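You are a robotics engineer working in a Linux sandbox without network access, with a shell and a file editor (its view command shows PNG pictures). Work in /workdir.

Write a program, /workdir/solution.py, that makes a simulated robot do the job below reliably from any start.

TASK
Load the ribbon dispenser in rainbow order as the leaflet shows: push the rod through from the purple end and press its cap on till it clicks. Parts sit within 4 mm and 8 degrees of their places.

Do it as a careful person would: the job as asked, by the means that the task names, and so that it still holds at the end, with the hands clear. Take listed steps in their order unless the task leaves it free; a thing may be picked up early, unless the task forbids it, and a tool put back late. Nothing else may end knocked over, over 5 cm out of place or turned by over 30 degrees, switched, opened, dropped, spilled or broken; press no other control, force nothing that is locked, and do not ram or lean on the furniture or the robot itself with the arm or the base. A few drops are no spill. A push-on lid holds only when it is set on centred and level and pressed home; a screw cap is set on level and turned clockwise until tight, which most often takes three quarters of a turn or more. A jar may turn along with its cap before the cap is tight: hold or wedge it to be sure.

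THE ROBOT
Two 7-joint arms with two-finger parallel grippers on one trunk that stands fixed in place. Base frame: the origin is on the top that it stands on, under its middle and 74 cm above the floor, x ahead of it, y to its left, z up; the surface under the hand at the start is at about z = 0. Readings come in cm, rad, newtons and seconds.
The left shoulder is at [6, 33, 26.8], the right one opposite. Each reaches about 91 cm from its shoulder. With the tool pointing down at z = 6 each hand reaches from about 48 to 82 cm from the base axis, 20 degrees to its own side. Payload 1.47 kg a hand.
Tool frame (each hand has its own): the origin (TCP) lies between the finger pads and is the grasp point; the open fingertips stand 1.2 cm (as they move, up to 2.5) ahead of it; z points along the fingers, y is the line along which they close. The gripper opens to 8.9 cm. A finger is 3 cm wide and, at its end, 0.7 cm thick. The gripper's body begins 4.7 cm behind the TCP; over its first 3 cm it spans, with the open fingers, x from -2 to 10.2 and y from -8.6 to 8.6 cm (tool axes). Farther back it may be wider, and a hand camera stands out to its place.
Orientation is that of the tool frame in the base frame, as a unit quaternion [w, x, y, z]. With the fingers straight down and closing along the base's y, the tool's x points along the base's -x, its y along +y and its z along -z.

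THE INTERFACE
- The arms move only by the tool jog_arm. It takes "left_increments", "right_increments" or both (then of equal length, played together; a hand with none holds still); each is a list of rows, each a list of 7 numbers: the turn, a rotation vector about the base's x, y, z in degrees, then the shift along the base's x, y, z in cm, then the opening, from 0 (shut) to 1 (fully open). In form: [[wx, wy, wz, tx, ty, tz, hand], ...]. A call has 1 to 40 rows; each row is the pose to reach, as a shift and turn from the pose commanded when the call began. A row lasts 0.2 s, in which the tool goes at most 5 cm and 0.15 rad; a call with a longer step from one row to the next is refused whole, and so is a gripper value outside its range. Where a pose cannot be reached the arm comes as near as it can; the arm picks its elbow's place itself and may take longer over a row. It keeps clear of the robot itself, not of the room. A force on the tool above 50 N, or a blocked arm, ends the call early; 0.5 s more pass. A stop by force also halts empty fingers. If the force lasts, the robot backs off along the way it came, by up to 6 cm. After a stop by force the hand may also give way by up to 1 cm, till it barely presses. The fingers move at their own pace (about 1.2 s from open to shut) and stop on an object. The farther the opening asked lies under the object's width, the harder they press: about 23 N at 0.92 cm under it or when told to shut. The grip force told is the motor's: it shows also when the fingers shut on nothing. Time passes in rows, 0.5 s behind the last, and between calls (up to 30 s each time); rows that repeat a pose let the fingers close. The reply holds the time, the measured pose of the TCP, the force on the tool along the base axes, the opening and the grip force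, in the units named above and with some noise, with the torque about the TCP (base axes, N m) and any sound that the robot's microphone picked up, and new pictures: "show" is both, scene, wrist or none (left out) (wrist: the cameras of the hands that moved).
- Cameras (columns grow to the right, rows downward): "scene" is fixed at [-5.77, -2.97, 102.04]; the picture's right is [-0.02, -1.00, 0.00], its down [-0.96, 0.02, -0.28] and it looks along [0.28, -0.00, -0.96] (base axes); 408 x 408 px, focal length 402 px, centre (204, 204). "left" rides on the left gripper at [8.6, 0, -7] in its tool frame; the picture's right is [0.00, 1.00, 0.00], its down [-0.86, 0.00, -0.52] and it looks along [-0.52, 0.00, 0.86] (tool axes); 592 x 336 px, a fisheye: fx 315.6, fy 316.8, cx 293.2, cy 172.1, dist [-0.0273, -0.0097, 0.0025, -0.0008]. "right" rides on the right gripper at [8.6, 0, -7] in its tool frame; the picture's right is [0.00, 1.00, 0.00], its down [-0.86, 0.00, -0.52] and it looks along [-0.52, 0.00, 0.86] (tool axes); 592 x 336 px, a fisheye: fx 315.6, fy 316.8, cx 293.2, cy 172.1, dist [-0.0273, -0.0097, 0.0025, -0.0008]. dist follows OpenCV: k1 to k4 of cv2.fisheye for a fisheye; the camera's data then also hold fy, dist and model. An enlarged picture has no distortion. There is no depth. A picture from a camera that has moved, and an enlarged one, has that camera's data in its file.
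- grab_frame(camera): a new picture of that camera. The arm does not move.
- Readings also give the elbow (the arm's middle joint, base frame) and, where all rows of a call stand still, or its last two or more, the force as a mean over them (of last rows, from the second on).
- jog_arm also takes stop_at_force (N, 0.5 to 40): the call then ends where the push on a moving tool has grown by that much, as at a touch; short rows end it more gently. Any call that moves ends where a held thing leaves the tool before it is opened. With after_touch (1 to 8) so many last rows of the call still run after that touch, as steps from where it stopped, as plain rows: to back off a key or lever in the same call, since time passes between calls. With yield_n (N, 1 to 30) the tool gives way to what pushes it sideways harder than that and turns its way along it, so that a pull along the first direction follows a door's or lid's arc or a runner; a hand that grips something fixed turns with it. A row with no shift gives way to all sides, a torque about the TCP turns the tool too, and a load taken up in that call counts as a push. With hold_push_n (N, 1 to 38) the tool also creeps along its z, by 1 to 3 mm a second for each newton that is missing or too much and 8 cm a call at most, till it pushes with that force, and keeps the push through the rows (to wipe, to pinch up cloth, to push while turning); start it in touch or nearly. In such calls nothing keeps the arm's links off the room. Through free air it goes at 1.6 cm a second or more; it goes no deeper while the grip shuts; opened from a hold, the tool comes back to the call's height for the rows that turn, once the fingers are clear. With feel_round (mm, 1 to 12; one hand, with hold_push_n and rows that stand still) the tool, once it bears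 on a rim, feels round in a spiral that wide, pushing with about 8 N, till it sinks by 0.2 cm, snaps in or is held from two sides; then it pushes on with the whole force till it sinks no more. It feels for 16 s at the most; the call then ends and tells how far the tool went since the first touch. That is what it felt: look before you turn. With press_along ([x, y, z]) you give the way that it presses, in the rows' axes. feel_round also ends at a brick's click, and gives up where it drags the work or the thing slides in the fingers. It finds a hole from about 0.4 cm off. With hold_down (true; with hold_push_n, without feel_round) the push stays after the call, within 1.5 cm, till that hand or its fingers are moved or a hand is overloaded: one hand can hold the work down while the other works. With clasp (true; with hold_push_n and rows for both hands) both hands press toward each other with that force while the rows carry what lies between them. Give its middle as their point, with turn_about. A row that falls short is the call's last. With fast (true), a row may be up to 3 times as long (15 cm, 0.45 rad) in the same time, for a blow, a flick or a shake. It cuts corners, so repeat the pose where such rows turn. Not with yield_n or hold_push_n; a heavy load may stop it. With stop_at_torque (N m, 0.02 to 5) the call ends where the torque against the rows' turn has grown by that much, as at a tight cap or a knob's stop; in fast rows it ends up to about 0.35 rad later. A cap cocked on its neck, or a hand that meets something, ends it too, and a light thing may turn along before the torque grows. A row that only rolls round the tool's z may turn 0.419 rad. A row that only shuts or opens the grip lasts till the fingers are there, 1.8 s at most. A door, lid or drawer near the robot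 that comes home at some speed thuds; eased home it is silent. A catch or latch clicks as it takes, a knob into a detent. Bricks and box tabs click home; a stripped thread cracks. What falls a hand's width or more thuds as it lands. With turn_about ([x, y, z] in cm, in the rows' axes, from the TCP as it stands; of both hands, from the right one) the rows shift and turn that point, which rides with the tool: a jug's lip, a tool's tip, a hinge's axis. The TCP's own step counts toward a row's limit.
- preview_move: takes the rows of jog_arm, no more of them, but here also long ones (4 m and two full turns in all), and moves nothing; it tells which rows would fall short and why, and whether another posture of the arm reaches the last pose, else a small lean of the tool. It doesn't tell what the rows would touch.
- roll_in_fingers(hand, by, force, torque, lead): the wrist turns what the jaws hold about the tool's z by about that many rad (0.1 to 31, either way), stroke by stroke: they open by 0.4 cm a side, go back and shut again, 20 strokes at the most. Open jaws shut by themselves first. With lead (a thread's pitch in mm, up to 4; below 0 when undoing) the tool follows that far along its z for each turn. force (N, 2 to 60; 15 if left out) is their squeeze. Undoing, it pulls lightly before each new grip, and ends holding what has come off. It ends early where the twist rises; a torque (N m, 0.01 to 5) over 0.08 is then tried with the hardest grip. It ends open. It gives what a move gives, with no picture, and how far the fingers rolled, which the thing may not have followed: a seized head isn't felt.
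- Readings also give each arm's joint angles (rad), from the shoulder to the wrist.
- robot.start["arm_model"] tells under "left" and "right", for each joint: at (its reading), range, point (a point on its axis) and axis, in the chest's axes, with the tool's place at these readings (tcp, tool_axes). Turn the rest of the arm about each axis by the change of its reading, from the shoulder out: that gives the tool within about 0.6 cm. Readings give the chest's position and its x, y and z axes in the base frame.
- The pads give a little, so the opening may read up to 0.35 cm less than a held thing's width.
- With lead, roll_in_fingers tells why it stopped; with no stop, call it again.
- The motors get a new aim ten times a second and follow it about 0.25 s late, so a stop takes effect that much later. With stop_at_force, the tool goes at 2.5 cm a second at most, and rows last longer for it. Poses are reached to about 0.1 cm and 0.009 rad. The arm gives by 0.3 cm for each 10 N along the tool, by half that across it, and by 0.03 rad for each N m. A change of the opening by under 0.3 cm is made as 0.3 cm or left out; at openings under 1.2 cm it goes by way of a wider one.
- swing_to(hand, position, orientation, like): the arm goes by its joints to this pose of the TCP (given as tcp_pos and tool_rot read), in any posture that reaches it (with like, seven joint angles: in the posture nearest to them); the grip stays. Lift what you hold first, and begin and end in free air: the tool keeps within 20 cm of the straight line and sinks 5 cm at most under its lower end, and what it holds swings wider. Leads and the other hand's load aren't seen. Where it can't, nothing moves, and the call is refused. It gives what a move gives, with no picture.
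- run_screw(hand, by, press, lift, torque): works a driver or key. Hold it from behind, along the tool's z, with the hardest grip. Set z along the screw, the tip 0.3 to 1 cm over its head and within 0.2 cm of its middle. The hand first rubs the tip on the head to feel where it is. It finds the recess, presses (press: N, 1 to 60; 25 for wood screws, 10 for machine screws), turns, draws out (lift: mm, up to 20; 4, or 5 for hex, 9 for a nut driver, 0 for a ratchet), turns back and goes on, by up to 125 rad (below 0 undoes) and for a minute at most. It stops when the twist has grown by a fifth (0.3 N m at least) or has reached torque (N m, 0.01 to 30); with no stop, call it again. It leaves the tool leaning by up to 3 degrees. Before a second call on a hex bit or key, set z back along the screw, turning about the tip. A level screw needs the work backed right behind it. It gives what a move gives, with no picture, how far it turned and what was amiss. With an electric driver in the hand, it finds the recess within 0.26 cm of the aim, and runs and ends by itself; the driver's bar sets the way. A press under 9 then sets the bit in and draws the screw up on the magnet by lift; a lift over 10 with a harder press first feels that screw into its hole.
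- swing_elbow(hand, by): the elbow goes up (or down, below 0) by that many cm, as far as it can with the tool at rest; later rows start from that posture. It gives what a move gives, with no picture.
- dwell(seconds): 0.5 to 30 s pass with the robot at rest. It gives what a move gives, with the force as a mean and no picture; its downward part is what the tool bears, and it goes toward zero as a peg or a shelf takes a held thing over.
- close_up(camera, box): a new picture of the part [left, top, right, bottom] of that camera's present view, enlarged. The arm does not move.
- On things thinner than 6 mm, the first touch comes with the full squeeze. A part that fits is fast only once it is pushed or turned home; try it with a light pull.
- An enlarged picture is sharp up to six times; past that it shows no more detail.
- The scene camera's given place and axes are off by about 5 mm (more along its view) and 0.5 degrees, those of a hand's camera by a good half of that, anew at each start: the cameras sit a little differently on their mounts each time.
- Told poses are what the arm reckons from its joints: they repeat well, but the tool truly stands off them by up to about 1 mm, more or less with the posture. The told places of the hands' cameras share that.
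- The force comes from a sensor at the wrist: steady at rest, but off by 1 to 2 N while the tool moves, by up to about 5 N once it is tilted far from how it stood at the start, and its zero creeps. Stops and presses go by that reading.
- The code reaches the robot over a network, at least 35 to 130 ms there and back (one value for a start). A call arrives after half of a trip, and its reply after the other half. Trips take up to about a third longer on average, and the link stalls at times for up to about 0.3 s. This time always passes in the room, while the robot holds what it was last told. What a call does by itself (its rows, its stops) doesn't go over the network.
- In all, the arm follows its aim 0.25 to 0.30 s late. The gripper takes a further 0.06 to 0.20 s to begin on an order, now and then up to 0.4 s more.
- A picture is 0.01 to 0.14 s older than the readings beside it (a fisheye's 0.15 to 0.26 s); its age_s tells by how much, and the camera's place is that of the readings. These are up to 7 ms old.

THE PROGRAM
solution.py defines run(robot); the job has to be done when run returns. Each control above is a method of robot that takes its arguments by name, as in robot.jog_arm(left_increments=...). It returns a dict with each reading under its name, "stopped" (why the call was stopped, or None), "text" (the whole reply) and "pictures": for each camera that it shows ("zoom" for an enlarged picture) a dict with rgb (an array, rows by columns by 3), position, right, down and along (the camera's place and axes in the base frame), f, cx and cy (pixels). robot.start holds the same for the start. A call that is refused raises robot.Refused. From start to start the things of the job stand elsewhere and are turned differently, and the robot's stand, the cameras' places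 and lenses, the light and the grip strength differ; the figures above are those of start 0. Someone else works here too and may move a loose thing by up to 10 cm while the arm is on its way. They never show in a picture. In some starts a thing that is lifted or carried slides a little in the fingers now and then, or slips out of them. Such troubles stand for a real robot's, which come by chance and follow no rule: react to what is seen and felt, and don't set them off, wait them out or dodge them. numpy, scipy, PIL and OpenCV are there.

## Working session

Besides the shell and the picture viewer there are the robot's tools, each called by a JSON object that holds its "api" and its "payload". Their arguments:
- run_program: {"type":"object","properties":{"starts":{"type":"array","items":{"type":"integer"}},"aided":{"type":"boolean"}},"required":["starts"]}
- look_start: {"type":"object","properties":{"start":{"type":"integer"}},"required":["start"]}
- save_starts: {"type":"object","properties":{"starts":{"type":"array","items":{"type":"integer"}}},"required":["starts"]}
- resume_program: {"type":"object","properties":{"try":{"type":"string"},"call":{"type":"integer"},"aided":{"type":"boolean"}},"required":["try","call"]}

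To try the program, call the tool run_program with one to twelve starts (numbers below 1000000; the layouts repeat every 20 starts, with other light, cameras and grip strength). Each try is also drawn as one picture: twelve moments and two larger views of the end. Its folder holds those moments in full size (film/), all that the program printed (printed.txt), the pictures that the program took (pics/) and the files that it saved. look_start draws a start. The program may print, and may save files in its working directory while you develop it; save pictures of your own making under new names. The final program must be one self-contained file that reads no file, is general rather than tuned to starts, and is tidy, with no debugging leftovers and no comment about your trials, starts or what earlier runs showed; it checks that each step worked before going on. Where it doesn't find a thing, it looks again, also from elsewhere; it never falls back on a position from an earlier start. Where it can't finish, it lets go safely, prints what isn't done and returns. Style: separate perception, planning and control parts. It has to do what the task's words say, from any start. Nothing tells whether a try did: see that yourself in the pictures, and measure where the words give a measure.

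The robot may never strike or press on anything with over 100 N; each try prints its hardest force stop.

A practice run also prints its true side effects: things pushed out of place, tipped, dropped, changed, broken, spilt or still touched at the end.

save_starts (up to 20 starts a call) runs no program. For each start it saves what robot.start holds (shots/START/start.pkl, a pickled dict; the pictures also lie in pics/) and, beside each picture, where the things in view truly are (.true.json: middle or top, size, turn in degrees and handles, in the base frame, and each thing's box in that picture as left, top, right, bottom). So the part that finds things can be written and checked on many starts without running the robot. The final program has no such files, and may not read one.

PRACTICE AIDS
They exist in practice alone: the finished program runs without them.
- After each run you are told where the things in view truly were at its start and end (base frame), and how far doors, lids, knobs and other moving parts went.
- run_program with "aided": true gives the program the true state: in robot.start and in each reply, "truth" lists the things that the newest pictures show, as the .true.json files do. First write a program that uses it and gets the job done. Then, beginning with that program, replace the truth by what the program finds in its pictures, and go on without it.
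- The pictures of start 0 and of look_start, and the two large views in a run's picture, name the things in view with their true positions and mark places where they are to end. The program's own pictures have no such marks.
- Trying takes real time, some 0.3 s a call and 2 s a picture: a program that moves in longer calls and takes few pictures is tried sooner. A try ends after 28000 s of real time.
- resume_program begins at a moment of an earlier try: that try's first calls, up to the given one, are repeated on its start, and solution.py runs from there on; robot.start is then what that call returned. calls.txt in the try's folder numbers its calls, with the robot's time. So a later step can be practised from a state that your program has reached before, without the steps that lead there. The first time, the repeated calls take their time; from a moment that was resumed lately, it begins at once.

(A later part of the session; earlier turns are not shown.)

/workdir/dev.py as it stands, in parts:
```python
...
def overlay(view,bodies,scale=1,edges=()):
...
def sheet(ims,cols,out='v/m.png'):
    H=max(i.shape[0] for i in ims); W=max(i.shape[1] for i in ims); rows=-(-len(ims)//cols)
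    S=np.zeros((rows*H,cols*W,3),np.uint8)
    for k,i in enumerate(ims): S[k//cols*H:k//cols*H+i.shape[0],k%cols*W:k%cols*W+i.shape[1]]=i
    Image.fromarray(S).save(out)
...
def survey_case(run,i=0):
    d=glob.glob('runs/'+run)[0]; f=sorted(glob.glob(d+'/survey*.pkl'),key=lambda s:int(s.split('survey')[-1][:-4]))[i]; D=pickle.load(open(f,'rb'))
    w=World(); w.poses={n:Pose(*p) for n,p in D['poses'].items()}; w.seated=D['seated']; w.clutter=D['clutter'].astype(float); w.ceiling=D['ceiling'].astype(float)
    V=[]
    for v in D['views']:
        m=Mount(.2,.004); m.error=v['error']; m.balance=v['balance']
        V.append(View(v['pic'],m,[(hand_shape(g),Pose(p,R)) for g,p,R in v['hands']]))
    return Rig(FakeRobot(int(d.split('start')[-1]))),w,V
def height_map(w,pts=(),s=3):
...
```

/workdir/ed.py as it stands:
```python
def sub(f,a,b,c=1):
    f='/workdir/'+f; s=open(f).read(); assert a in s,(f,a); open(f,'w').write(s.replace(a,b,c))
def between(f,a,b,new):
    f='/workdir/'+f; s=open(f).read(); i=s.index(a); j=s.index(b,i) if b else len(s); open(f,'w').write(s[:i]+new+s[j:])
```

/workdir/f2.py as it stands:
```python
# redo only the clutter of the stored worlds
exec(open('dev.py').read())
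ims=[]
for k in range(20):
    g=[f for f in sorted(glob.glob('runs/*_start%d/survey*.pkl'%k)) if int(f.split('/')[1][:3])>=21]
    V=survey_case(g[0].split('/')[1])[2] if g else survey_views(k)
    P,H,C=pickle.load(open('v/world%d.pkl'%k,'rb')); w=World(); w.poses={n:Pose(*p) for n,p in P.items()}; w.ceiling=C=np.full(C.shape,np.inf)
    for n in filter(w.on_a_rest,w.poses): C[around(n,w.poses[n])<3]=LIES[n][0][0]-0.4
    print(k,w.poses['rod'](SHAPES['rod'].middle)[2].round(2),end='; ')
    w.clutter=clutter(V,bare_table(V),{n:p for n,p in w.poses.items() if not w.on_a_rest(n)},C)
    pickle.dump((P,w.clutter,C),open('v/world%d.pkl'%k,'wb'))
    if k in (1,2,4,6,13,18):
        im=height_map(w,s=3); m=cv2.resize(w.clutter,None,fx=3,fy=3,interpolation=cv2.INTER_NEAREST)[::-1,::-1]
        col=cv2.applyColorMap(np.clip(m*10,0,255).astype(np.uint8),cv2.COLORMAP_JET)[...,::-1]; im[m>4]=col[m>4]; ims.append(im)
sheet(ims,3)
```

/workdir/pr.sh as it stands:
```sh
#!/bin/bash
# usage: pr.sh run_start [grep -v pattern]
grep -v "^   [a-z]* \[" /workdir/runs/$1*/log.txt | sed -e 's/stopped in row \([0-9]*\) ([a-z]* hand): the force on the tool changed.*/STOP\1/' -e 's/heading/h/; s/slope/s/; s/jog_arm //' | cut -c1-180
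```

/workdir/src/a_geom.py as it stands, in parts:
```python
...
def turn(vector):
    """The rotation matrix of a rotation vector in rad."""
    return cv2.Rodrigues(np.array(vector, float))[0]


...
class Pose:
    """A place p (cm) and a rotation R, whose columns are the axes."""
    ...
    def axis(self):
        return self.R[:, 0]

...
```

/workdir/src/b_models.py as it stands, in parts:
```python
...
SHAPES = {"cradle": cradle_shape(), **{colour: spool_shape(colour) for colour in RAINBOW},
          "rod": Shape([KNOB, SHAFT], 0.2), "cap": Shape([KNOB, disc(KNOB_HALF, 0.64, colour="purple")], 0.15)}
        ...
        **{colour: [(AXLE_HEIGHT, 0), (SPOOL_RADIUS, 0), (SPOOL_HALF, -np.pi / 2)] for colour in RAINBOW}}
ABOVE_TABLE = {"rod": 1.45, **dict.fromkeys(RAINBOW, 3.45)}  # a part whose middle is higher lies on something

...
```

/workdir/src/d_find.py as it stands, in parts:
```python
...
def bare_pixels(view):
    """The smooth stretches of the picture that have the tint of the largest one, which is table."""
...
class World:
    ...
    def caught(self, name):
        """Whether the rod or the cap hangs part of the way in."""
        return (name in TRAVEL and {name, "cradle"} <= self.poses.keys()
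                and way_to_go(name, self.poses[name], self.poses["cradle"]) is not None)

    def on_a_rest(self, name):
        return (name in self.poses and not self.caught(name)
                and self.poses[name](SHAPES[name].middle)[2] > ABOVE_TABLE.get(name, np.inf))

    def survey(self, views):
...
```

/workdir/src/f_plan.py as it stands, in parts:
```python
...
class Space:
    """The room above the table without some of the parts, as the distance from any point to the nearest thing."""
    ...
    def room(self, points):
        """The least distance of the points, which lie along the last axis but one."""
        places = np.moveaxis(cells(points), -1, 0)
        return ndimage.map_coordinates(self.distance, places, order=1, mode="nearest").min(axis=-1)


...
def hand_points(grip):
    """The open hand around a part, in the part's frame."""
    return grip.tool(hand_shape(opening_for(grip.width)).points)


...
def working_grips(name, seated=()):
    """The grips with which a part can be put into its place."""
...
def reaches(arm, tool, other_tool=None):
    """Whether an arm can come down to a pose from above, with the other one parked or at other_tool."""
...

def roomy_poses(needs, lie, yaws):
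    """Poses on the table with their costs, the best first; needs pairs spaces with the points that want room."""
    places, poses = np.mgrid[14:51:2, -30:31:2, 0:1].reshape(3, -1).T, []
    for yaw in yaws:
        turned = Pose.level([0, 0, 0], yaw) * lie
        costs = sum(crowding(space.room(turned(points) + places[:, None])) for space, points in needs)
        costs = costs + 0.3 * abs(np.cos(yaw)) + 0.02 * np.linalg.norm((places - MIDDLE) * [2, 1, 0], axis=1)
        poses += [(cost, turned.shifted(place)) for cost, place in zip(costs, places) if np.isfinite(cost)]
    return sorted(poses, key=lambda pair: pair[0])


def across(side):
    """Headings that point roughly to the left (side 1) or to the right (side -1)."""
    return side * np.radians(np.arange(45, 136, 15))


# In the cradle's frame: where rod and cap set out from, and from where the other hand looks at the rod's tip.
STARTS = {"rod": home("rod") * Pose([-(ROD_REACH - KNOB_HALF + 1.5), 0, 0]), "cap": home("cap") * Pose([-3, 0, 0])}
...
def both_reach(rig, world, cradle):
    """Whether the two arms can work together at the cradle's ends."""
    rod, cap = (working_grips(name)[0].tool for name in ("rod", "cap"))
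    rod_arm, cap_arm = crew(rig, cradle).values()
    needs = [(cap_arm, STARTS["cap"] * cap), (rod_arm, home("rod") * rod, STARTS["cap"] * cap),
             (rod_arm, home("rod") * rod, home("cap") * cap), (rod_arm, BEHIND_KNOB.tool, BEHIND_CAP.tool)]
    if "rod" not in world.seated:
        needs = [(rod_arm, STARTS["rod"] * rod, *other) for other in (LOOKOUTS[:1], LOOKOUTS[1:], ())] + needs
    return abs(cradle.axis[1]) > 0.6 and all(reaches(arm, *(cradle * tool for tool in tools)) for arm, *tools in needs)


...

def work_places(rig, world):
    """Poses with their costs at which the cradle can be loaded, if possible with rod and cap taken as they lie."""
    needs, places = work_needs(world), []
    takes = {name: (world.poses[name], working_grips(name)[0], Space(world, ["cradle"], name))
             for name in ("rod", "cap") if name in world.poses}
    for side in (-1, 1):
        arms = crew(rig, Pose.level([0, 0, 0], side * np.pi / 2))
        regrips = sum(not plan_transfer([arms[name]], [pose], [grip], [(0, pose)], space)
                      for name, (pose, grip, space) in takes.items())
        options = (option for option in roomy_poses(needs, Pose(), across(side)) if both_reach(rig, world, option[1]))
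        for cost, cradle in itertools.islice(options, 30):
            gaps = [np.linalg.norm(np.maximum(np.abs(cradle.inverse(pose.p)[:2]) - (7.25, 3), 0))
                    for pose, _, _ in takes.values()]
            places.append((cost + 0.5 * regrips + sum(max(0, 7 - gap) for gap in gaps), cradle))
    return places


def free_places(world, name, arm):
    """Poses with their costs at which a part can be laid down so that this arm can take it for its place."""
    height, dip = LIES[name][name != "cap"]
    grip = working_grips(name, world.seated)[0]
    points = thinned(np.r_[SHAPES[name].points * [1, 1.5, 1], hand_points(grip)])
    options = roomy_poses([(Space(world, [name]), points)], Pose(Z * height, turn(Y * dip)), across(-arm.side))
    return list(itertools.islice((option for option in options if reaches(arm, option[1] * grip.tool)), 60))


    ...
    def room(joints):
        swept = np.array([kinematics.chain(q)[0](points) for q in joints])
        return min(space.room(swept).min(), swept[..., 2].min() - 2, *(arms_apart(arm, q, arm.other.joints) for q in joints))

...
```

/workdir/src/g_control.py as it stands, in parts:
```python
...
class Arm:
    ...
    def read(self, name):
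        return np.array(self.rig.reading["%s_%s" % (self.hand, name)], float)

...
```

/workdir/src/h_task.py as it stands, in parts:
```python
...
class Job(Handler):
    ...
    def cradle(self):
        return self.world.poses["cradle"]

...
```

View /workdir/v/m.png

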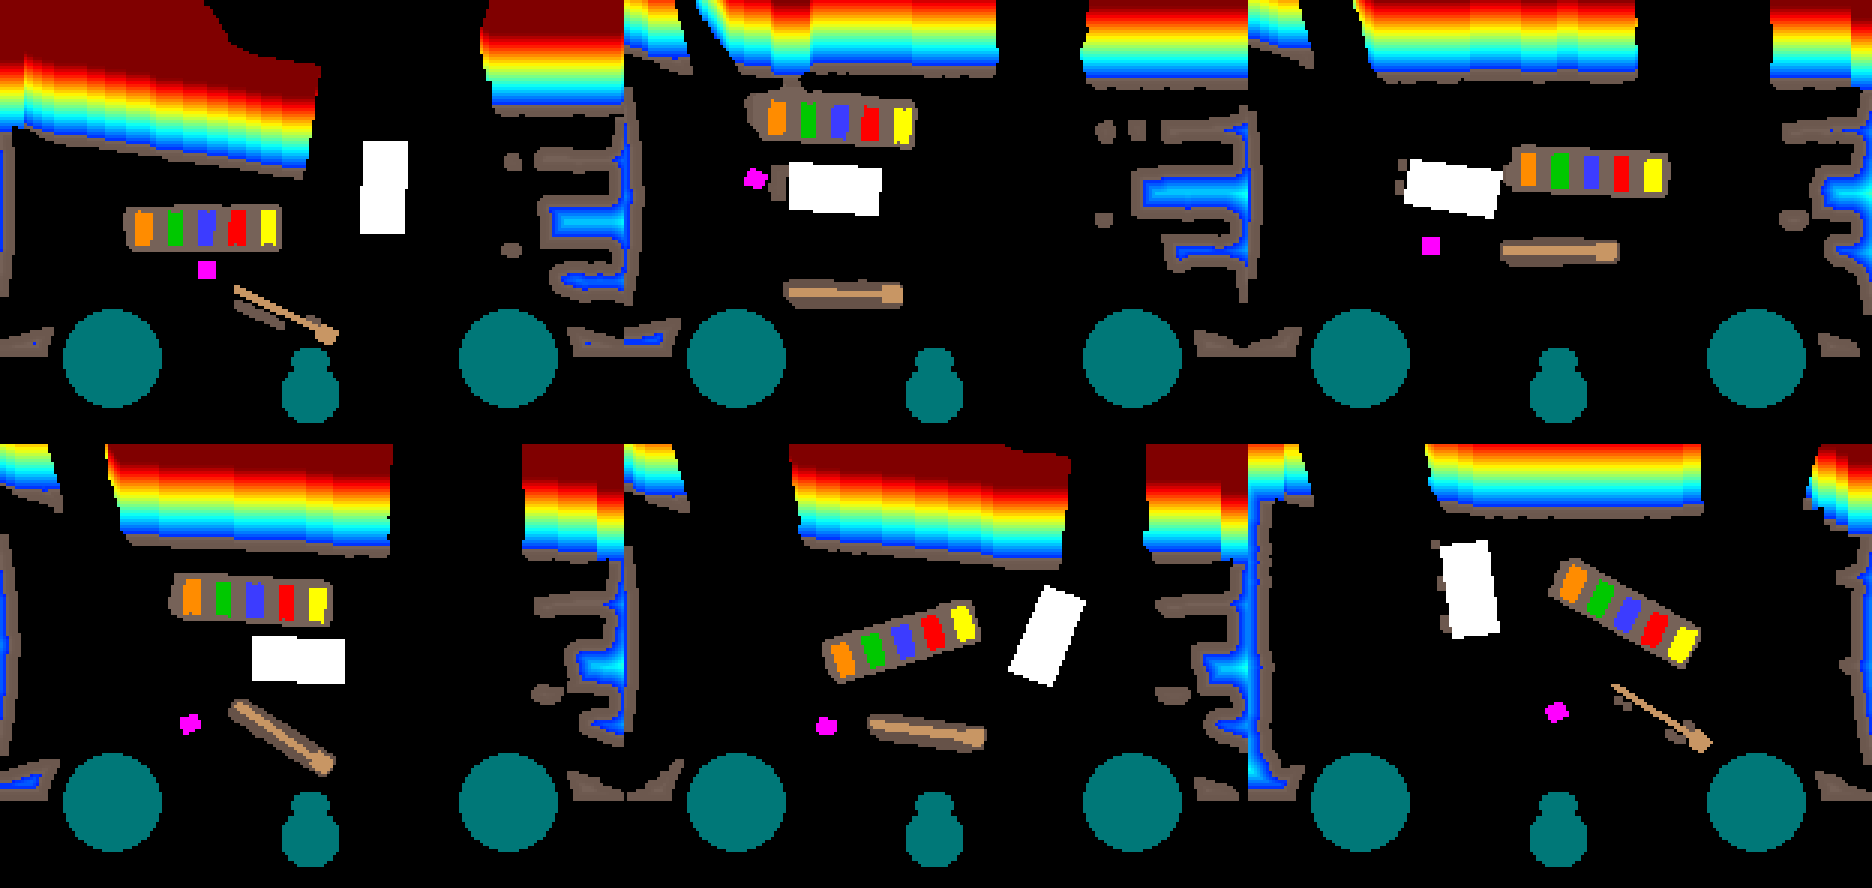

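```bash
cd /workdir && cat > /tmp/e6.py <<'EOF'
import sys; sys.path.insert(0,'/workdir')
from ed import *
sub('src/d_find.py','''        return (name in self.poses and not self.caught(name)
                and self.poses[name](SHAPES[name].middle)[2] > ABOVE_TABLE.get(name, np.inf))
''','''        return name in self.poses and not self.caught(name) and self.poses[name].p[2] > ABOVE_TABLE.get(name, np.inf)
''')
sub('src/b_models.py','{"rod": 1.45,','{"rod": 1.55,')
sub('src/b_models.py','whose middle is higher','whose origin is higher')
sub('src/f_plan.py','def roomy_poses(needs, lie, yaws):','def roomy_poses(needs, lie, side, step=2):')
sub('src/f_plan.py','''    """Poses on the table with their costs, the best first; needs pairs spaces with the points that want room."""
    places, poses = np.mgrid[14:51:2, -30:31:2, 0:1].reshape(3, -1).T, []
    for yaw in yaws:
''','''    """Poses on the table that point roughly to the left (side 1) or right (side -1), with their costs, the best
    first. needs pairs spaces with the points that want room in them."""
    places, poses = np.mgrid[14:51:step, -30:31:step, 0:1].reshape(3, -1).T, []
    for yaw in side * np.radians(np.arange(30, 151, 7.5 * step)):
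''')
between('src/f_plan.py','def across(side):',"# In the cradle's frame",'')
sub('src/f_plan.py','roomy_poses(needs, Pose(), across(side))','roomy_poses(needs, Pose(), side, step)')
sub('src/f_plan.py','turn(Y * dip)), across(-arm.side))','turn(Y * dip)), -arm.side)')
sub('src/f_plan.py','def work_places(rig, world):','def work_places(rig, world, step=2):')
sub('src/f_plan.py','''for gap in gaps), cradle))
    return places
''','''for gap in gaps), cradle))
    return places if len(places) > 8 or step == 1 else work_places(rig, world, 1)
''')
sub('src/f_plan.py','abs(cradle.axis[1]) > 0.6','abs(cradle.axis[1]) > 0.4')
sub('f2.py',"w.poses['rod'](SHAPES['rod'].middle)[2]","w.poses['rod'].p[2]")
EOF
python3 /tmp/e6.py && ./mk.sh t_debug.py && python3 f2.py && (OMP_NUM_THREADS=1 python3 p1.py 1 4 19 & OMP_NUM_THREADS=1 python3 p1.py 13 15 10; wait)
```

```text
0 1.84; 1 1.78; 2 1.89; 3 1.89; 4 1.79; 5 1.66; 6 1.66; 7 1.93; 8 1.95; 9 1.84; 10 1.85; 11 1.8; 12 1.79; 13 1.99; 14 2.06; 15 1.98; 16 1.8; 17 1.79; 18 1.66; 19 1.75; 13 225 cradle r(0.0,w6.0,c0.0) n60 217s | 28,-24,98 room 3.7 2.0 | llllr | rod ok | cap ok
1 247 cradle r(0.0,w6.0,c0.0) n31 229s | 33,-20,135 room 3.6 1.7 | lllll | rod reloc 60 r(6.7,w0.8,c0.5) | cap reloc 60 r(0.0,w2.6,c0.0)
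15 35 cradle r(0.0,w6.0,c0.0) n11 29s | 26,-14,90 room 3.2 1.2 | llllr | rod ok | cap ok
4 32 cradle r(0.0,w6.0,c0.0) n11 26s | 48,-24,90 room 2.2 1.1 | rrrrr | rod ok | cap ok
10 34 cradle l(0.0,w6.0,c0.0) n16 28s | 34,18,-135 room 4.3 1.7 | rrlrr | rod ok | cap reloc 60 l(0.4,w2.4,c0.3)
19 36 cradle l(0.5,w6.0,c0.5) n43 30s | 34,22,105 room 4.5 0.9 | rrlrr | rod ok | cap ok
```

{"api": "run_program", "payload": {"starts": [1,6,10,11,12,13], "aided": true}}

```text
start 1: the program ran to its end; ended at 978 s after 496 calls; force stops 0; side effects: none; picture: runs/026_start1/film.png
truly, at the start (base frame, cm): dispenser cradle middle [34.5, -12.4, 2.9], turned -1.0 degrees; red ribbon spool middle [27.8, 12.2, 4.2], turned 1.0 degrees; orange ribbon spool middle [27.6, 27.8, 4.2], turned 1.0 degrees; yellow ribbon spool middle [27.8, 7.0, 4.2], turned 1.0 degrees; green ribbon spool middle [27.7, 22.6, 4.2], turned 1.0 degrees; blue ribbon spool middle [27.7, 17.4, 4.2], turned 1.0 degrees; wooden rod middle [13.3, 4.7, 2.0], turned 66.0 degrees; purple end cap middle [20.9, 17.4, 1.2], turned 97.0 degrees; leaflet middle [48.4, 20.4, 13.3], turned -99.0 degrees; spool rest middle [27.7, 17.4, 1.8], turned -89.0 degrees; letter a block middle [38.5, -33.8, 1.4], turned -87.0 degrees; thumb nut middle [24.0, -33.5, 0.6], turned 0.0 degrees; letter o block middle [38.9, -39.0, 1.4], turned -94.0 degrees; rod rest middle [13.2, 4.4, 1.1], turned -114.0 degrees; letter k block middle [38.5, -44.2, 1.4], turned -90.0 degrees
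truly, at the end (base frame, cm): dispenser cradle middle [33.4, -20.4, 2.9], turned 135.0 degrees; red ribbon spool middle [37.1, -24.2, 4.2], turned 45.0 degrees; orange ribbon spool middle [35.3, -22.3, 4.2], turned -135.0 degrees; yellow ribbon spool middle [33.4, -20.4, 4.2], turned 39.0 degrees; green ribbon spool middle [31.6, -18.6, 4.2], turned 45.0 degrees; blue ribbon spool middle [29.8, -16.8, 4.2], turned 44.0 degrees; wooden rod middle [32.9, -19.9, 4.1], turned 45.0 degrees; purple end cap middle [39.4, -26.5, 4.1], turned -135.0 degrees; leaflet middle [48.4, 20.4, 13.3], turned -99.0 degrees; leaflet middle [55.9, -52.0, 13.3], turned -90.0 degrees; letter o block middle [38.9, -39.0, 1.4], turned -94.0 degrees; letter a block middle [38.5, -33.8, 1.4], turned -87.0 degrees; letter k block middle [38.5, -44.2, 1.4], turned -90.0 degrees; stamp mount middle [28.5, -52.0, 2.0], turned -90.0 degrees; thumb nut middle [24.0, -33.5, 0.6], turned 0.0 degrees; spool rest middle [27.7, 17.4, 1.8], turned -89.0 degrees
#42 Trouble: the right hand was stopped in row 4 (right hand): the held thing left the tool; the commanded pose is now the measured one.
#83 Trouble: the right hand was stopped (right hand): the held thing left the tool; the commanded pose is now the measured one.
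#175 Trouble: the blue has slid in the fingers.
#354 Trouble: the left hand was stopped (left hand): the held thing left the tool; the commanded pose is now the measured one.
#496 The dispenser is loaded.

start 6: the program ran to its end; ended at 683 s after 392 calls; force stops 0; side effects: none; picture: runs/026_start6/film.png
truly, at the start (base frame, cm): dispenser cradle middle [29.6, 2.1, 2.9], turned 88.0 degrees; red ribbon spool middle [39.2, 4.2, 4.2], turned -4.0 degrees; orange ribbon spool middle [40.2, 19.7, 4.2], turned -4.0 degrees; yellow ribbon spool middle [38.8, -1.0, 4.2], turned -4.0 degrees; green ribbon spool middle [39.9, 14.5, 4.2], turned -4.0 degrees; blue ribbon spool middle [39.5, 9.3, 4.2], turned -4.0 degrees; wooden rod middle [17.0, 4.7, 2.0], turned 57.0 degrees; purple end cap middle [19.0, 20.1, 1.2], turned 102.0 degrees; leaflet middle [57.3, 7.9, 13.3], turned -93.0 degrees; spool rest middle [39.5, 9.3, 1.8], turned -94.0 degrees; rod rest middle [16.8, 4.4, 1.1], turned -123.0 degrees
truly, at the end (base frame, cm): dispenser cradle middle [29.9, -16.4, 2.9], turned 90.0 degrees; red ribbon spool middle [29.9, -21.6, 4.2], turned -1.0 degrees; orange ribbon spool middle [29.9, -19.1, 4.2], turned 1.0 degrees; yellow ribbon spool middle [29.9, -16.5, 4.2], turned 1.0 degrees; green ribbon spool middle [29.9, -13.9, 4.2], turned 0.0 degrees; blue ribbon spool middle [29.9, -11.3, 4.2], turned 0.0 degrees; wooden rod middle [29.9, -15.7, 4.1], turned -35.0 degrees; purple end cap middle [29.9, -25.0, 4.1], turned -173.0 degrees; letter a block middle [38.5, -38.8, 1.4], turned -87.0 degrees; letter o block middle [38.9, -44.0, 1.4], turned -94.0 degrees; leaflet middle [55.9, -57.0, 13.3], turned -90.0 degrees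; letter k block middle [38.5, -49.2, 1.4], turned -90.0 degrees; thumb nut middle [24.0, -38.5, 0.6], turned 0.0 degrees; leaflet middle [57.3, 7.9, 13.3], turned -93.0 degrees; stamp mount middle [28.5, -57.0, 2.0], turned -90.0 degrees; spool rest middle [39.4, 9.3, 1.8], turned -94.0 degrees
#196 Trouble: the fingers did not close on the rod.
#233 Trouble: the fingers did not close on the rod.
#392 The dispenser is loaded.

start 10: the program ran to its end; ended at 454 s after 282 calls; force stops 0; side effects: none; picture: runs/026_start10/film.png
truly, at the start (base frame, cm): dispenser cradle middle [21.7, 10.2, 2.9], turned 178.0 degrees; red ribbon spool middle [34.2, -14.7, 4.2], turned -12.0 degrees; orange ribbon spool middle [37.4, 0.6, 4.2], turned -12.0 degrees; yellow ribbon spool middle [33.1, -19.8, 4.2], turned -12.0 degrees; green ribbon spool middle [36.3, -4.5, 4.2], turned -12.0 degrees; blue ribbon spool middle [35.3, -9.6, 4.2], turned -12.0 degrees; wooden rod middle [22.0, -7.7, 2.0], turned 106.0 degrees; purple end cap middle [20.3, 20.4, 1.2], turned 96.0 degrees; spool rest middle [35.2, -9.6, 1.8], turned -102.0 degrees; leaflet middle [59.1, 12.0, 13.3], turned -94.0 degrees; rod rest middle [22.1, -8.0, 1.1], turned -74.0 degrees; letter a block middle [43.5, -38.8, 1.4], turned -87.0 degrees; thumb nut middle [29.0, -38.5, 0.6], turned 0.0 degrees; letter o block middle [43.9, -44.0, 1.4], turned -94.0 degrees
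truly, at the end (base frame, cm): dispenser cradle middle [32.1, 19.4, 2.9], turned 105.0 degrees; red ribbon spool middle [33.5, 14.4, 4.2], turned 15.0 degrees; orange ribbon spool middle [32.8, 16.9, 4.2], turned 15.0 degrees; yellow ribbon spool middle [32.1, 19.4, 4.2], turned 15.0 degrees; green ribbon spool middle [31.4, 21.9, 4.2], turned -165.0 degrees; blue ribbon spool middle [30.7, 24.5, 4.2], turned 15.0 degrees; wooden rod middle [31.9, 20.1, 4.1], turned -166.0 degrees; purple end cap middle [34.4, 11.1, 4.1], turned 16.0 degrees; letter a block middle [43.5, -38.8, 1.4], turned -87.0 degrees; letter o block middle [43.9, -44.0, 1.4], turned -94.0 degrees; letter k block middle [43.5, -49.2, 1.4], turned -90.0 degrees; leaflet middle [60.9, -57.0, 13.3], turned -90.0 degrees; thumb nut middle [29.0, -38.5, 0.6], turned 0.0 degrees; leaflet middle [59.1, 12.0, 13.3], turned -94.0 degrees; stamp mount middle [33.5, -57.0, 2.0], turned -90.0 degrees; metal frame middle [23.7, -57.0, 1.4], turned -90.0 degrees
#282 The dispenser is loaded.

start 11: the program ran to its end; ended at 537 s after 312 calls; force stops 0; side effects: none; picture: runs/026_start11/film.png
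truly, at the start (base frame, cm): dispenser cradle middle [33.5, -8.7, 2.9], turned -72.0 degrees; red ribbon spool middle [44.9, -2.4, 4.2], turned -3.0 degrees; orange ribbon spool middle [45.8, 13.2, 4.2], turned -3.0 degrees; yellow ribbon spool middle [44.7, -7.6, 4.2], turned -3.0 degrees; green ribbon spool middle [45.5, 8.0, 4.2], turned -3.0 degrees; blue ribbon spool middle [45.2, 2.8, 4.2], turned -3.0 degrees; wooden rod middle [17.8, -2.2, 2.0], turned 77.0 degrees; purple end cap middle [31.9, 15.8, 1.2], turned 117.0 degrees; spool rest middle [45.2, 2.8, 1.8], turned -93.0 degrees; letter a block middle [43.5, -43.8, 1.4], turned -87.0 degrees; leaflet middle [62.2, 1.4, 13.3], turned -92.0 degrees; thumb nut middle [29.0, -43.5, 0.6], turned 0.0 degrees; letter o block middle [43.9, -49.0, 1.4], turned -94.0 degrees; rod rest middle [17.7, -2.5, 1.1], turned -103.0 degrees; letter k block middle [43.5, -54.2, 1.4], turned -90.0 degrees
truly, at the end (base frame, cm): dispenser cradle middle [29.9, -18.6, 2.9], turned 90.0 degrees; red ribbon spool middle [29.9, -23.8, 4.2], turned 0.0 degrees; orange ribbon spool middle [29.9, -21.2, 4.2], turned 0.0 degrees; yellow ribbon spool middle [29.9, -18.6, 4.2], turned 0.0 degrees; green ribbon spool middle [29.8, -16.0, 4.2], turned 0.0 degrees; blue ribbon spool middle [29.8, -13.5, 4.2], turned 0.0 degrees; wooden rod middle [29.8, -17.8, 4.1], turned 0.0 degrees; purple end cap middle [29.9, -27.1, 4.1], turned 0.0 degrees; letter a block middle [43.5, -43.8, 1.4], turned -87.0 degrees; letter o block middle [43.9, -49.0, 1.4], turned -94.0 degrees; letter k block middle [43.5, -54.2, 1.4], turned -90.0 degrees; thumb nut middle [29.0, -43.5, 0.6], turned 0.0 degrees; leaflet middle [60.9, -62.0, 13.3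], turned -90.0 degrees; stamp mount middle [33.5, -62.0, 2.0], turned -90.0 degrees; metal frame middle [23.7, -62.0, 1.4], turned -90.0 degrees; spool rest middle [45.2, 2.8, 1.8], turned -93.0 degrees
#239 Trouble: the cap is not as expected.
#312 The dispenser is loaded.

start 12: the program ran to its end; ended at 324 s after 150 calls; force stops 0; side effects: none; picture: runs/026_start12/film.png
truly, at the start (base frame, cm): dispenser cradle middle [34.4, 22.2, 2.9], turned 174.0 degrees; red ribbon spool middle [32.7, -10.8, 4.2], turned 0.0 degrees; orange ribbon spool middle [32.7, 4.8, 4.2], turned 0.0 degrees; yellow ribbon spool middle [32.8, -16.0, 4.2], turned 0.0 degrees; green ribbon spool middle [32.7, -0.4, 4.2], turned 0.0 degrees; blue ribbon spool middle [32.7, -5.6, 4.2], turned 0.0 degrees; wooden rod middle [22.8, -6.3, 2.0], turned 84.0 degrees; purple end cap middle [12.6, -5.0, 1.2], turned 115.0 degrees; spool rest middle [32.7, -5.6, 1.8], turned -90.0 degrees; leaflet middle [59.3, -9.5, 13.3], turned -80.0 degrees; rod rest middle [22.7, -6.7, 1.1], turned -96.0 degrees
truly, at the end (base frame, cm): dispenser cradle middle [39.9, 28.2, 2.9], turned 174.0 degrees; red ribbon spool middle [32.7, -10.8, 4.2], turned 0.0 degrees; orange ribbon spool middle [32.7, 4.8, 4.2], turned 0.0 degrees; yellow ribbon spool middle [32.8, -16.0, 4.2], turned 0.0 degrees; green ribbon spool middle [32.7, -0.4, 4.2], turned 0.0 degrees; blue ribbon spool middle [32.7, -5.6, 4.2], turned 0.0 degrees; wooden rod middle [22.8, -6.3, 2.0], turned 84.0 degrees; purple end cap middle [12.6, -5.0, 1.2], turned 115.0 degrees; letter a block middle [43.5, -48.8, 1.4], turned -87.0 degrees; letter o block middle [43.9, -54.0, 1.4], turned -94.0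 degrees; thumb nut middle [29.0, -48.5, 0.6], turned 0.0 degrees; letter k block middle [43.5, -59.2, 1.4], turned -90.0 degrees; leaflet middle [59.3, -9.5, 13.3], turned -80.0 degrees; leaflet middle [60.9, -67.0, 13.3], turned -90.0 degrees; stamp mount middle [33.5, -67.0, 2.0], turned -90.0 degrees
#42 Trouble: the left hand was stopped in row 4 (left hand): the held thing left the tool; the commanded pose is now the measured one.
#75 Trouble: the cradle is not as expected.
#102 Trouble: the cradle cannot be brought to a place with room around it.
#126 Trouble: the cradle cannot be brought to a place with room around it.
#150 Trouble: the cradle cannot be brought to a place with room around it.
#150 Not done: putting in red, orange, yellow, green, blue, rod, cap

start 13: the program ran to its end; ended at 451 s after 279 calls; force stops 0; side effects: none; picture: runs/026_start13/film.png
truly, at the start (base frame, cm): dispenser cradle middle [33.8, -18.8, 2.9], turned -22.0 degrees; red ribbon spool middle [34.4, 0.2, 4.2], turned 17.0 degrees; orange ribbon spool middle [29.8, 15.2, 4.2], turned 17.0 degrees; yellow ribbon spool middle [35.9, -4.7, 4.2], turned 17.0 degrees; green ribbon spool middle [31.4, 10.2, 4.2], turned 17.0 degrees; blue ribbon spool middle [32.9, 5.2, 4.2], turned 17.0 degrees; wooden rod middle [18.0, 1.4, 2.0], turned 82.0 degrees; purple end cap middle [18.7, 18.0, 1.2], turned 80.0 degrees; leaflet middle [55.9, -0.7, 13.3], turned -96.0 degrees; spool rest middle [32.9, 5.2, 1.8], turned -73.0 degrees; letter a block middle [38.5, -38.8, 1.4], turned -87.0 degrees; rod rest middle [17.9, 1.1, 1.1], turned -98.0 degrees; thumb nut middle [24.0, -38.5, 0.6], turned 0.0 degrees; letter o block middle [38.9, -44.0, 1.4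], turned -94.0 degrees
truly, at the end (base frame, cm): dispenser cradle middle [28.1, -24.4, 2.9], turned 98.0 degrees; red ribbon spool middle [28.8, -29.7, 4.2], turned 8.0 degrees; orange ribbon spool middle [28.5, -27.1, 4.2], turned 8.0 degrees; yellow ribbon spool middle [28.1, -24.5, 4.2], turned -172.0 degrees; green ribbon spool middle [27.8, -21.9, 4.2], turned -172.0 degrees; blue ribbon spool middle [27.4, -19.4, 4.2], turned 8.0 degrees; wooden rod middle [28.0, -23.7, 4.1], turned 30.0 degrees; purple end cap middle [29.3, -32.9, 4.1], turned -169.0 degrees; letter a block middle [38.5, -38.8, 1.4], turned -87.0 degrees; letter o block middle [38.9, -44.0, 1.4], turned -94.0 degrees; leaflet middle [55.9, -57.0, 13.3], turned -90.0 degrees; letter k block middle [38.5, -49.2, 1.4], turned -90.0 degrees; thumb nut middle [24.0, -38.5, 0.6], turned 0.0 degrees; stamp mount middle [28.5, -57.0, 2.0], turned -90.0 degrees; leaflet middle [55.9, -0.7, 13.3], turned -96.0 degrees; spool rest middle [32.7, 5.2, 1.8], turned -73.0 degrees
#279 The dispenser is loaded.
```

```bash
cd /workdir && ./pr.sh 026_start6 | awk '/insert_rod/{c++} c>=1' | cut -c1-170 | grep -v "let_go" | head -48; cat > p4.py <<'EOF'
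exec(open('p1.py').read().split("if __name__")[0])
rig,w,V=survey_case('026_start12',-1)
pose=w.poses['cradle']; sp=Space(w,taking='cradle'); print(pose)
for g in working_grips('cradle'):
    hand=hand_points(g); tool=pose*g.tool
    print('%.0f z%s x%s room %.1f'%(g.tool.p[0],tool.R[:,2].round(2),tool.R[:,0].round(1),sp.room(pose(hand))),[reaches(a,tool) for a in rig.arms])
G=work_places(rig,w); print([(round(c,1),'%.0f,%.0f,%.0f'%(*p.p[:2],np.degrees(p.yaw))) for c,p in G])
sheet([height_map(w,s=3)],1)
EOF
python3 p4.py
```

```text
#184 cpu85 insert_rod 
#184 cpu94 approach rod left c0.2 -> [26.00 2.00 1.25] h -105.0 s -2.9
  fit049 #190 rod [12.65 -1.94 1.98] h 57.0 s -0.6 moved [-0.02 -0.03  0.22] sup [0.65] err [ 0.02  0.04 -0.1 ] 0.0
  fit050 #192 rod [12.67 -1.96 1.94] h 57.1 s 0.2 moved [-0.01 -0.03 -0.04] sup [0.73] err [ 0.    0.01 -0.03] 0.1
   #194 t312 left p[14.9   1.41  4.13] f[ 0.2  0.1 -0.2] gap 2.37  
Trouble: the fingers did not close on the rod.
#223 cpu100 survey 6
  seated ('red', 'orange', 'yellow', 'green', 'blue') missing []
#223 cpu133 place_cradle 
#223 cpu133 insert_rod 
#223 cpu141 approach rod left c0.4 -> [28.00 18.00 1.25] h -90.0 s -2.9
  fit051 #227 rod [12.70 -1.92 1.89] h 57.2 s 0.3 moved [ 0.04 -0.    0.18] sup [0.7] err [ 0.06  0.03 -0.06] 3.2
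  fit052 #229 rod [12.77 -1.94 1.91] h 57.2 s 0.2 moved [ 0.02 -0.07  0.02] sup [0.74] err [ 0.08 -0.04 -0.06] 3.2
   #231 t395 left p[15.01  1.55  4.22] f[0.1 0.1 0.6] gap 2.44  
Trouble: the fingers did not close on the rod.
#260 cpu146 survey 6
  seated ('red', 'orange', 'yellow', 'green', 'blue') missing []
#260 cpu184 place_cradle 
#260 cpu184 insert_rod 
#260 cpu193 approach rod left c0.4 -> [28.00 18.00 1.25] h -90.0 s -2.9
  fit053 #264 rod [12.77 -1.94 1.88] h 57.3 s 0.4 moved [ 0.02 -0.02  0.09] sup [0.75] err [ 0.02  0.05 -0.06] 0.3
  fit054 #266 rod [12.78 -1.98 1.93] h 57.3 s 0.3 moved [-0.03 -0.02  0.06] sup [0.76] err [-0.01  0.03 -0.03] 0.3
   #268 t478 left p[16.29  3.45  4.09] f[0.1 0.5 1.1] gap 2.39  
  fit055 #272 rod [12.75 -1.96 10.31] h 57.3 s 0.4 moved [-0.01  0.   -0.03] sup [0.71] err [-0.01  0.07 -0.03] 171.3
#272 cpu194 lay_down left 
  fit056 #275 rod [27.97 17.93 10.65] h -90.1 s -2.9 moved [ 0.03 -0.04 -0.  ] sup [0.71] err [-0.09 -0.04 -0.06] -5.1
   #276 t494 left p[28.02 11.46  3.87] f[-0.3 -0.1  0.2] gap 0.81  
   #277 t496 left p[28.08 11.41  3.03] f[-0.4  0.   0.7] gap 0.81 STOP12
  fit057 #280 rod [28.06 17.98 1.09] h -90.1 s -2.6 moved [ 0.02  0.06 -0.16] sup [0.8] err [-0.03 -0.05 -0.17] -0.1
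#280 cpu195 approach rod left c0.0 -> [30.18 9.92 3.99] h -90.3 s 0.1
  fit058 #284 rod [28.08 17.89 1.15] h -90.0 s -2.6 moved [0.09 0.02 0.06] sup [0.85] err [ 0.05 -0.02 -0.11] -0.0
  fit059 #286 rod [28.08 17.92 1.20] h -90.0 s -2.9 moved [-0.03 -0.01  0.04] sup [0.91] err [ 0.02 -0.02 -0.11] -0.0
   #288 t510 left p[28.03 18.53  3.01] f[0.  0.  0.5] gap 3.95  
  fit060 #292 rod [28.06 17.88 10.70] h -90.0 s -2.9 moved [-0.03  0.03  0.03] sup [0.9] err [-0.03 -0.04 -0.11] -9.0
  fit061 #295 rod [30.15 9.88 10.69] h -90.5 s 0.0 moved [-0.   -0.04  0.01] sup [0.91] err [-0.03 -0.02 -0.1 ] -85.5
  fit062 #298 cradle [29.96 -16.03 0.03] h 89.7 s 0.1 moved [-0.05  0.08  0.03] sup [0.87] err [-0.14  0.04  0.03] -0.3
   #300 t528 left p[30.06 10.58  6.04] f[0.1 0.1 0.2] gap 2.39  
  fit063 #306 cradle [29.97 -16.03 0.03] h 89.6 s -0.1 moved [ 0.   -0.    0.03] sup [0.83 0.81] err [-0.13  0.03  0.03] -0.4
  like red [0.89]
  like orange [0.82]
  like yellow [0.81]
  like green [0.76]
  like blue [0.8]
  fit065 #306 rod [30.11 9.76 4.30] h -90.7 s 0.2 moved [ 0.13  0.04 -0.02] sup [0.77 0.86] err [ 0.08  0.01 -0.07] -84.7
  fit067 #311 cradle [30.00 -15.98 -0.07] h 89.6 s -0.1 moved [ 0.06 -0.03 -0.07] sup [0.87] err [-0.07  0.   -0.07] -0.4
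   #314 t544 right p[ 29.9  -25.57   5.04] f[ 0.2 -0.1 -0.8] gap 3.04  
   #315 t546 right p[ 29.88 -24.93   5.04] f[ 0.3 -0.1 -0.6] gap 3.04  
   #316 t554 left p[30.02 -6.99  5.86] f[-0.2  6.5  1.4] gap 2.39  
[39.81 28.04 -0.01] heading 173.2 slope -0.1
0 z[ 0. -0. -1.] x[-1.   0.1 -0. ] room -0.2 [False, False]
1 z[ 0.26 -0.03 -0.97] x[-1.   0.1 -0.3] room -0.2 [False, True]
-1 z[-0.25  0.03 -0.97] x[-1.   0.1  0.3] room -0.2 [False, False]
0 z[ 0. -0. -1.] x[ 1.  -0.1  0. ] room -0.2 [True, False]
1 z[ 0.26 -0.03 -0.97] x[ 1.  -0.1  0.3] room -0.2 [True, True]
-1 z[-0.25  0.03 -0.97] x[ 1.  -0.1 -0.3] room -0.2 [True, False]
2 z[ 0. -0. -1.] x[-1.   0.1 -0. ] room -0.2 [False, False]
3 z[ 0.26 -0.03 -0.97] x[-1.   0.1 -0.3] room -0.2 [False, True]
1 z[-0.25  0.03 -0.97] x[-1.   0.1  0.3] room -0.2 [False, False]
2 z[ 0. -0. -1.] x[ 1.  -0.1  0. ] room -0.2 [True, False]
3 z[ 0.26 -0.03 -0.97] x[ 1.  -0.1  0.3] room -0.2 [True, True]
1 z[-0.25  0.03 -0.97] x[ 1.  -0.1 -0.3] room -0.2 [True, False]
-2 z[ 0. -0. -1.] x[-1.   0.1 -0. ] room -0.2 [False, False]
-1 z[ 0.26 -0.03 -0.97] x[-1.   0.1 -0.3] room -0.2 [False, False]
-3 z[-0.25  0.03 -0.97] x[-1.   0.1  0.3] room 0.1 [False, False]
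-2 z[ 0. -0. -1.] x[ 1.  -0.1  0. ] room -0.2 [True, False]
-1 z[ 0.26 -0.03 -0.97] x[ 1.  -0.1  0.3] room -0.2 [True, False]
-3 z[-0.25  0.03 -0.97] x[ 1.  -0.1 -0.3] room 0.1 [True, False]
4 z[ 0. -0. -1.] x[-1.   0.1 -0. ] room -0.2 [False, False]
3 z[-0.25  0.03 -0.97] x[-1.   0.1  0.3] room -0.2 [False, False]
4 z[ 0. -0. -1.] x[ 1.  -0.1  0. ] room -0.2 [True, False]
3 z[-0.25  0.03 -0.97] x[ 1.  -0.1 -0.3] room -0.2 [True, False]
-4 z[ 0. -0. -1.] x[-1.   0.1 -0. ] room -0.1 [False, False]
-3 z[ 0.26 -0.03 -0.97] x[-1.   0.1 -0.3] room -0.1 [False, False]
-4 z[ 0. -0. -1.] x[ 1.  -0.1  0. ] room -0.1 [True, False]
-3 z[ 0.26 -0.03 -0.97] x[ 1.  -0.1  0.3] room -0.1 [True, False]
[(np.float64(2.2), '38,20,-75'), (np.float64(2.3), '36,20,-135'), (np.float64(2.4), '34,20,-135'), (np.float64(2.5), '32,20,-135'), (np.float64(3.0), '42,20,-90'), (np.float64(3.1), '38,18,-75'), (np.float64(3.2), '42,22,-90'), (np.float64(3.2), '40,20,-90'), (np.float64(3.3), '36,22,-75'), (np.float64(3.4), '36,20,-75'), (np.float64(3.5), '40,18,-90'), (np.float64(3.6), '38,20,-135'), (np.float64(3.6), '40,22,-90'), (np.float64(3.8), '44,22,-90'), (np.float64(4.5), '32,18,-135'), (np.float64(2.0), '42,-30,90'), (np.float64(2.3), '44,-30,90'), (np.float64(2.4), '44,-28,90'), (np.float64(2.4), '38,-30,75'), (np.float64(2.4), '42,-28,90'), (np.float64(2.5), '38,20,105'), (np.float64(2.6), '44,-26,90'), (np.float64(2.9), '44,-24,90'), (np.float64(2.9), '38,20,120'), (np.float64(3.0), '40,20,90'), (np.float64(3.2), '44,-22,90'), (np.float64(3.3), '40,-30,90'), (np.float64(3.5), '40,18,90'), (np.float64(3.8), '38,18,105'), (np.float64(3.9), '44,-20,90'), (np.float64(4.2), '40,-28,90'), (np.float64(4.4), '40,18,105'), (np.float64(4.7), '44,-18,90')]
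```

```bash
cd /workdir && cat > p4.py <<'EOF'
exec(open('p1.py').read().split("if __name__")[0])
rig,w,V=survey_case('026_start12',-1)
ims=[height_map(w,s=3),overlay(V[0],[]),overlay(V[1],[]),np.repeat((bare_pixels(V[0])*255).astype(np.uint8)[...,None],3,2),np.repeat((bare_pixels(V[1])*255).astype(np.uint8)[...,None],3,2),np.array(Image.open('runs/026_start6/fit050_rod.jpg'))]
sheet(ims,3)
EOF
python3 p4.py
```

```text
(no output)
```

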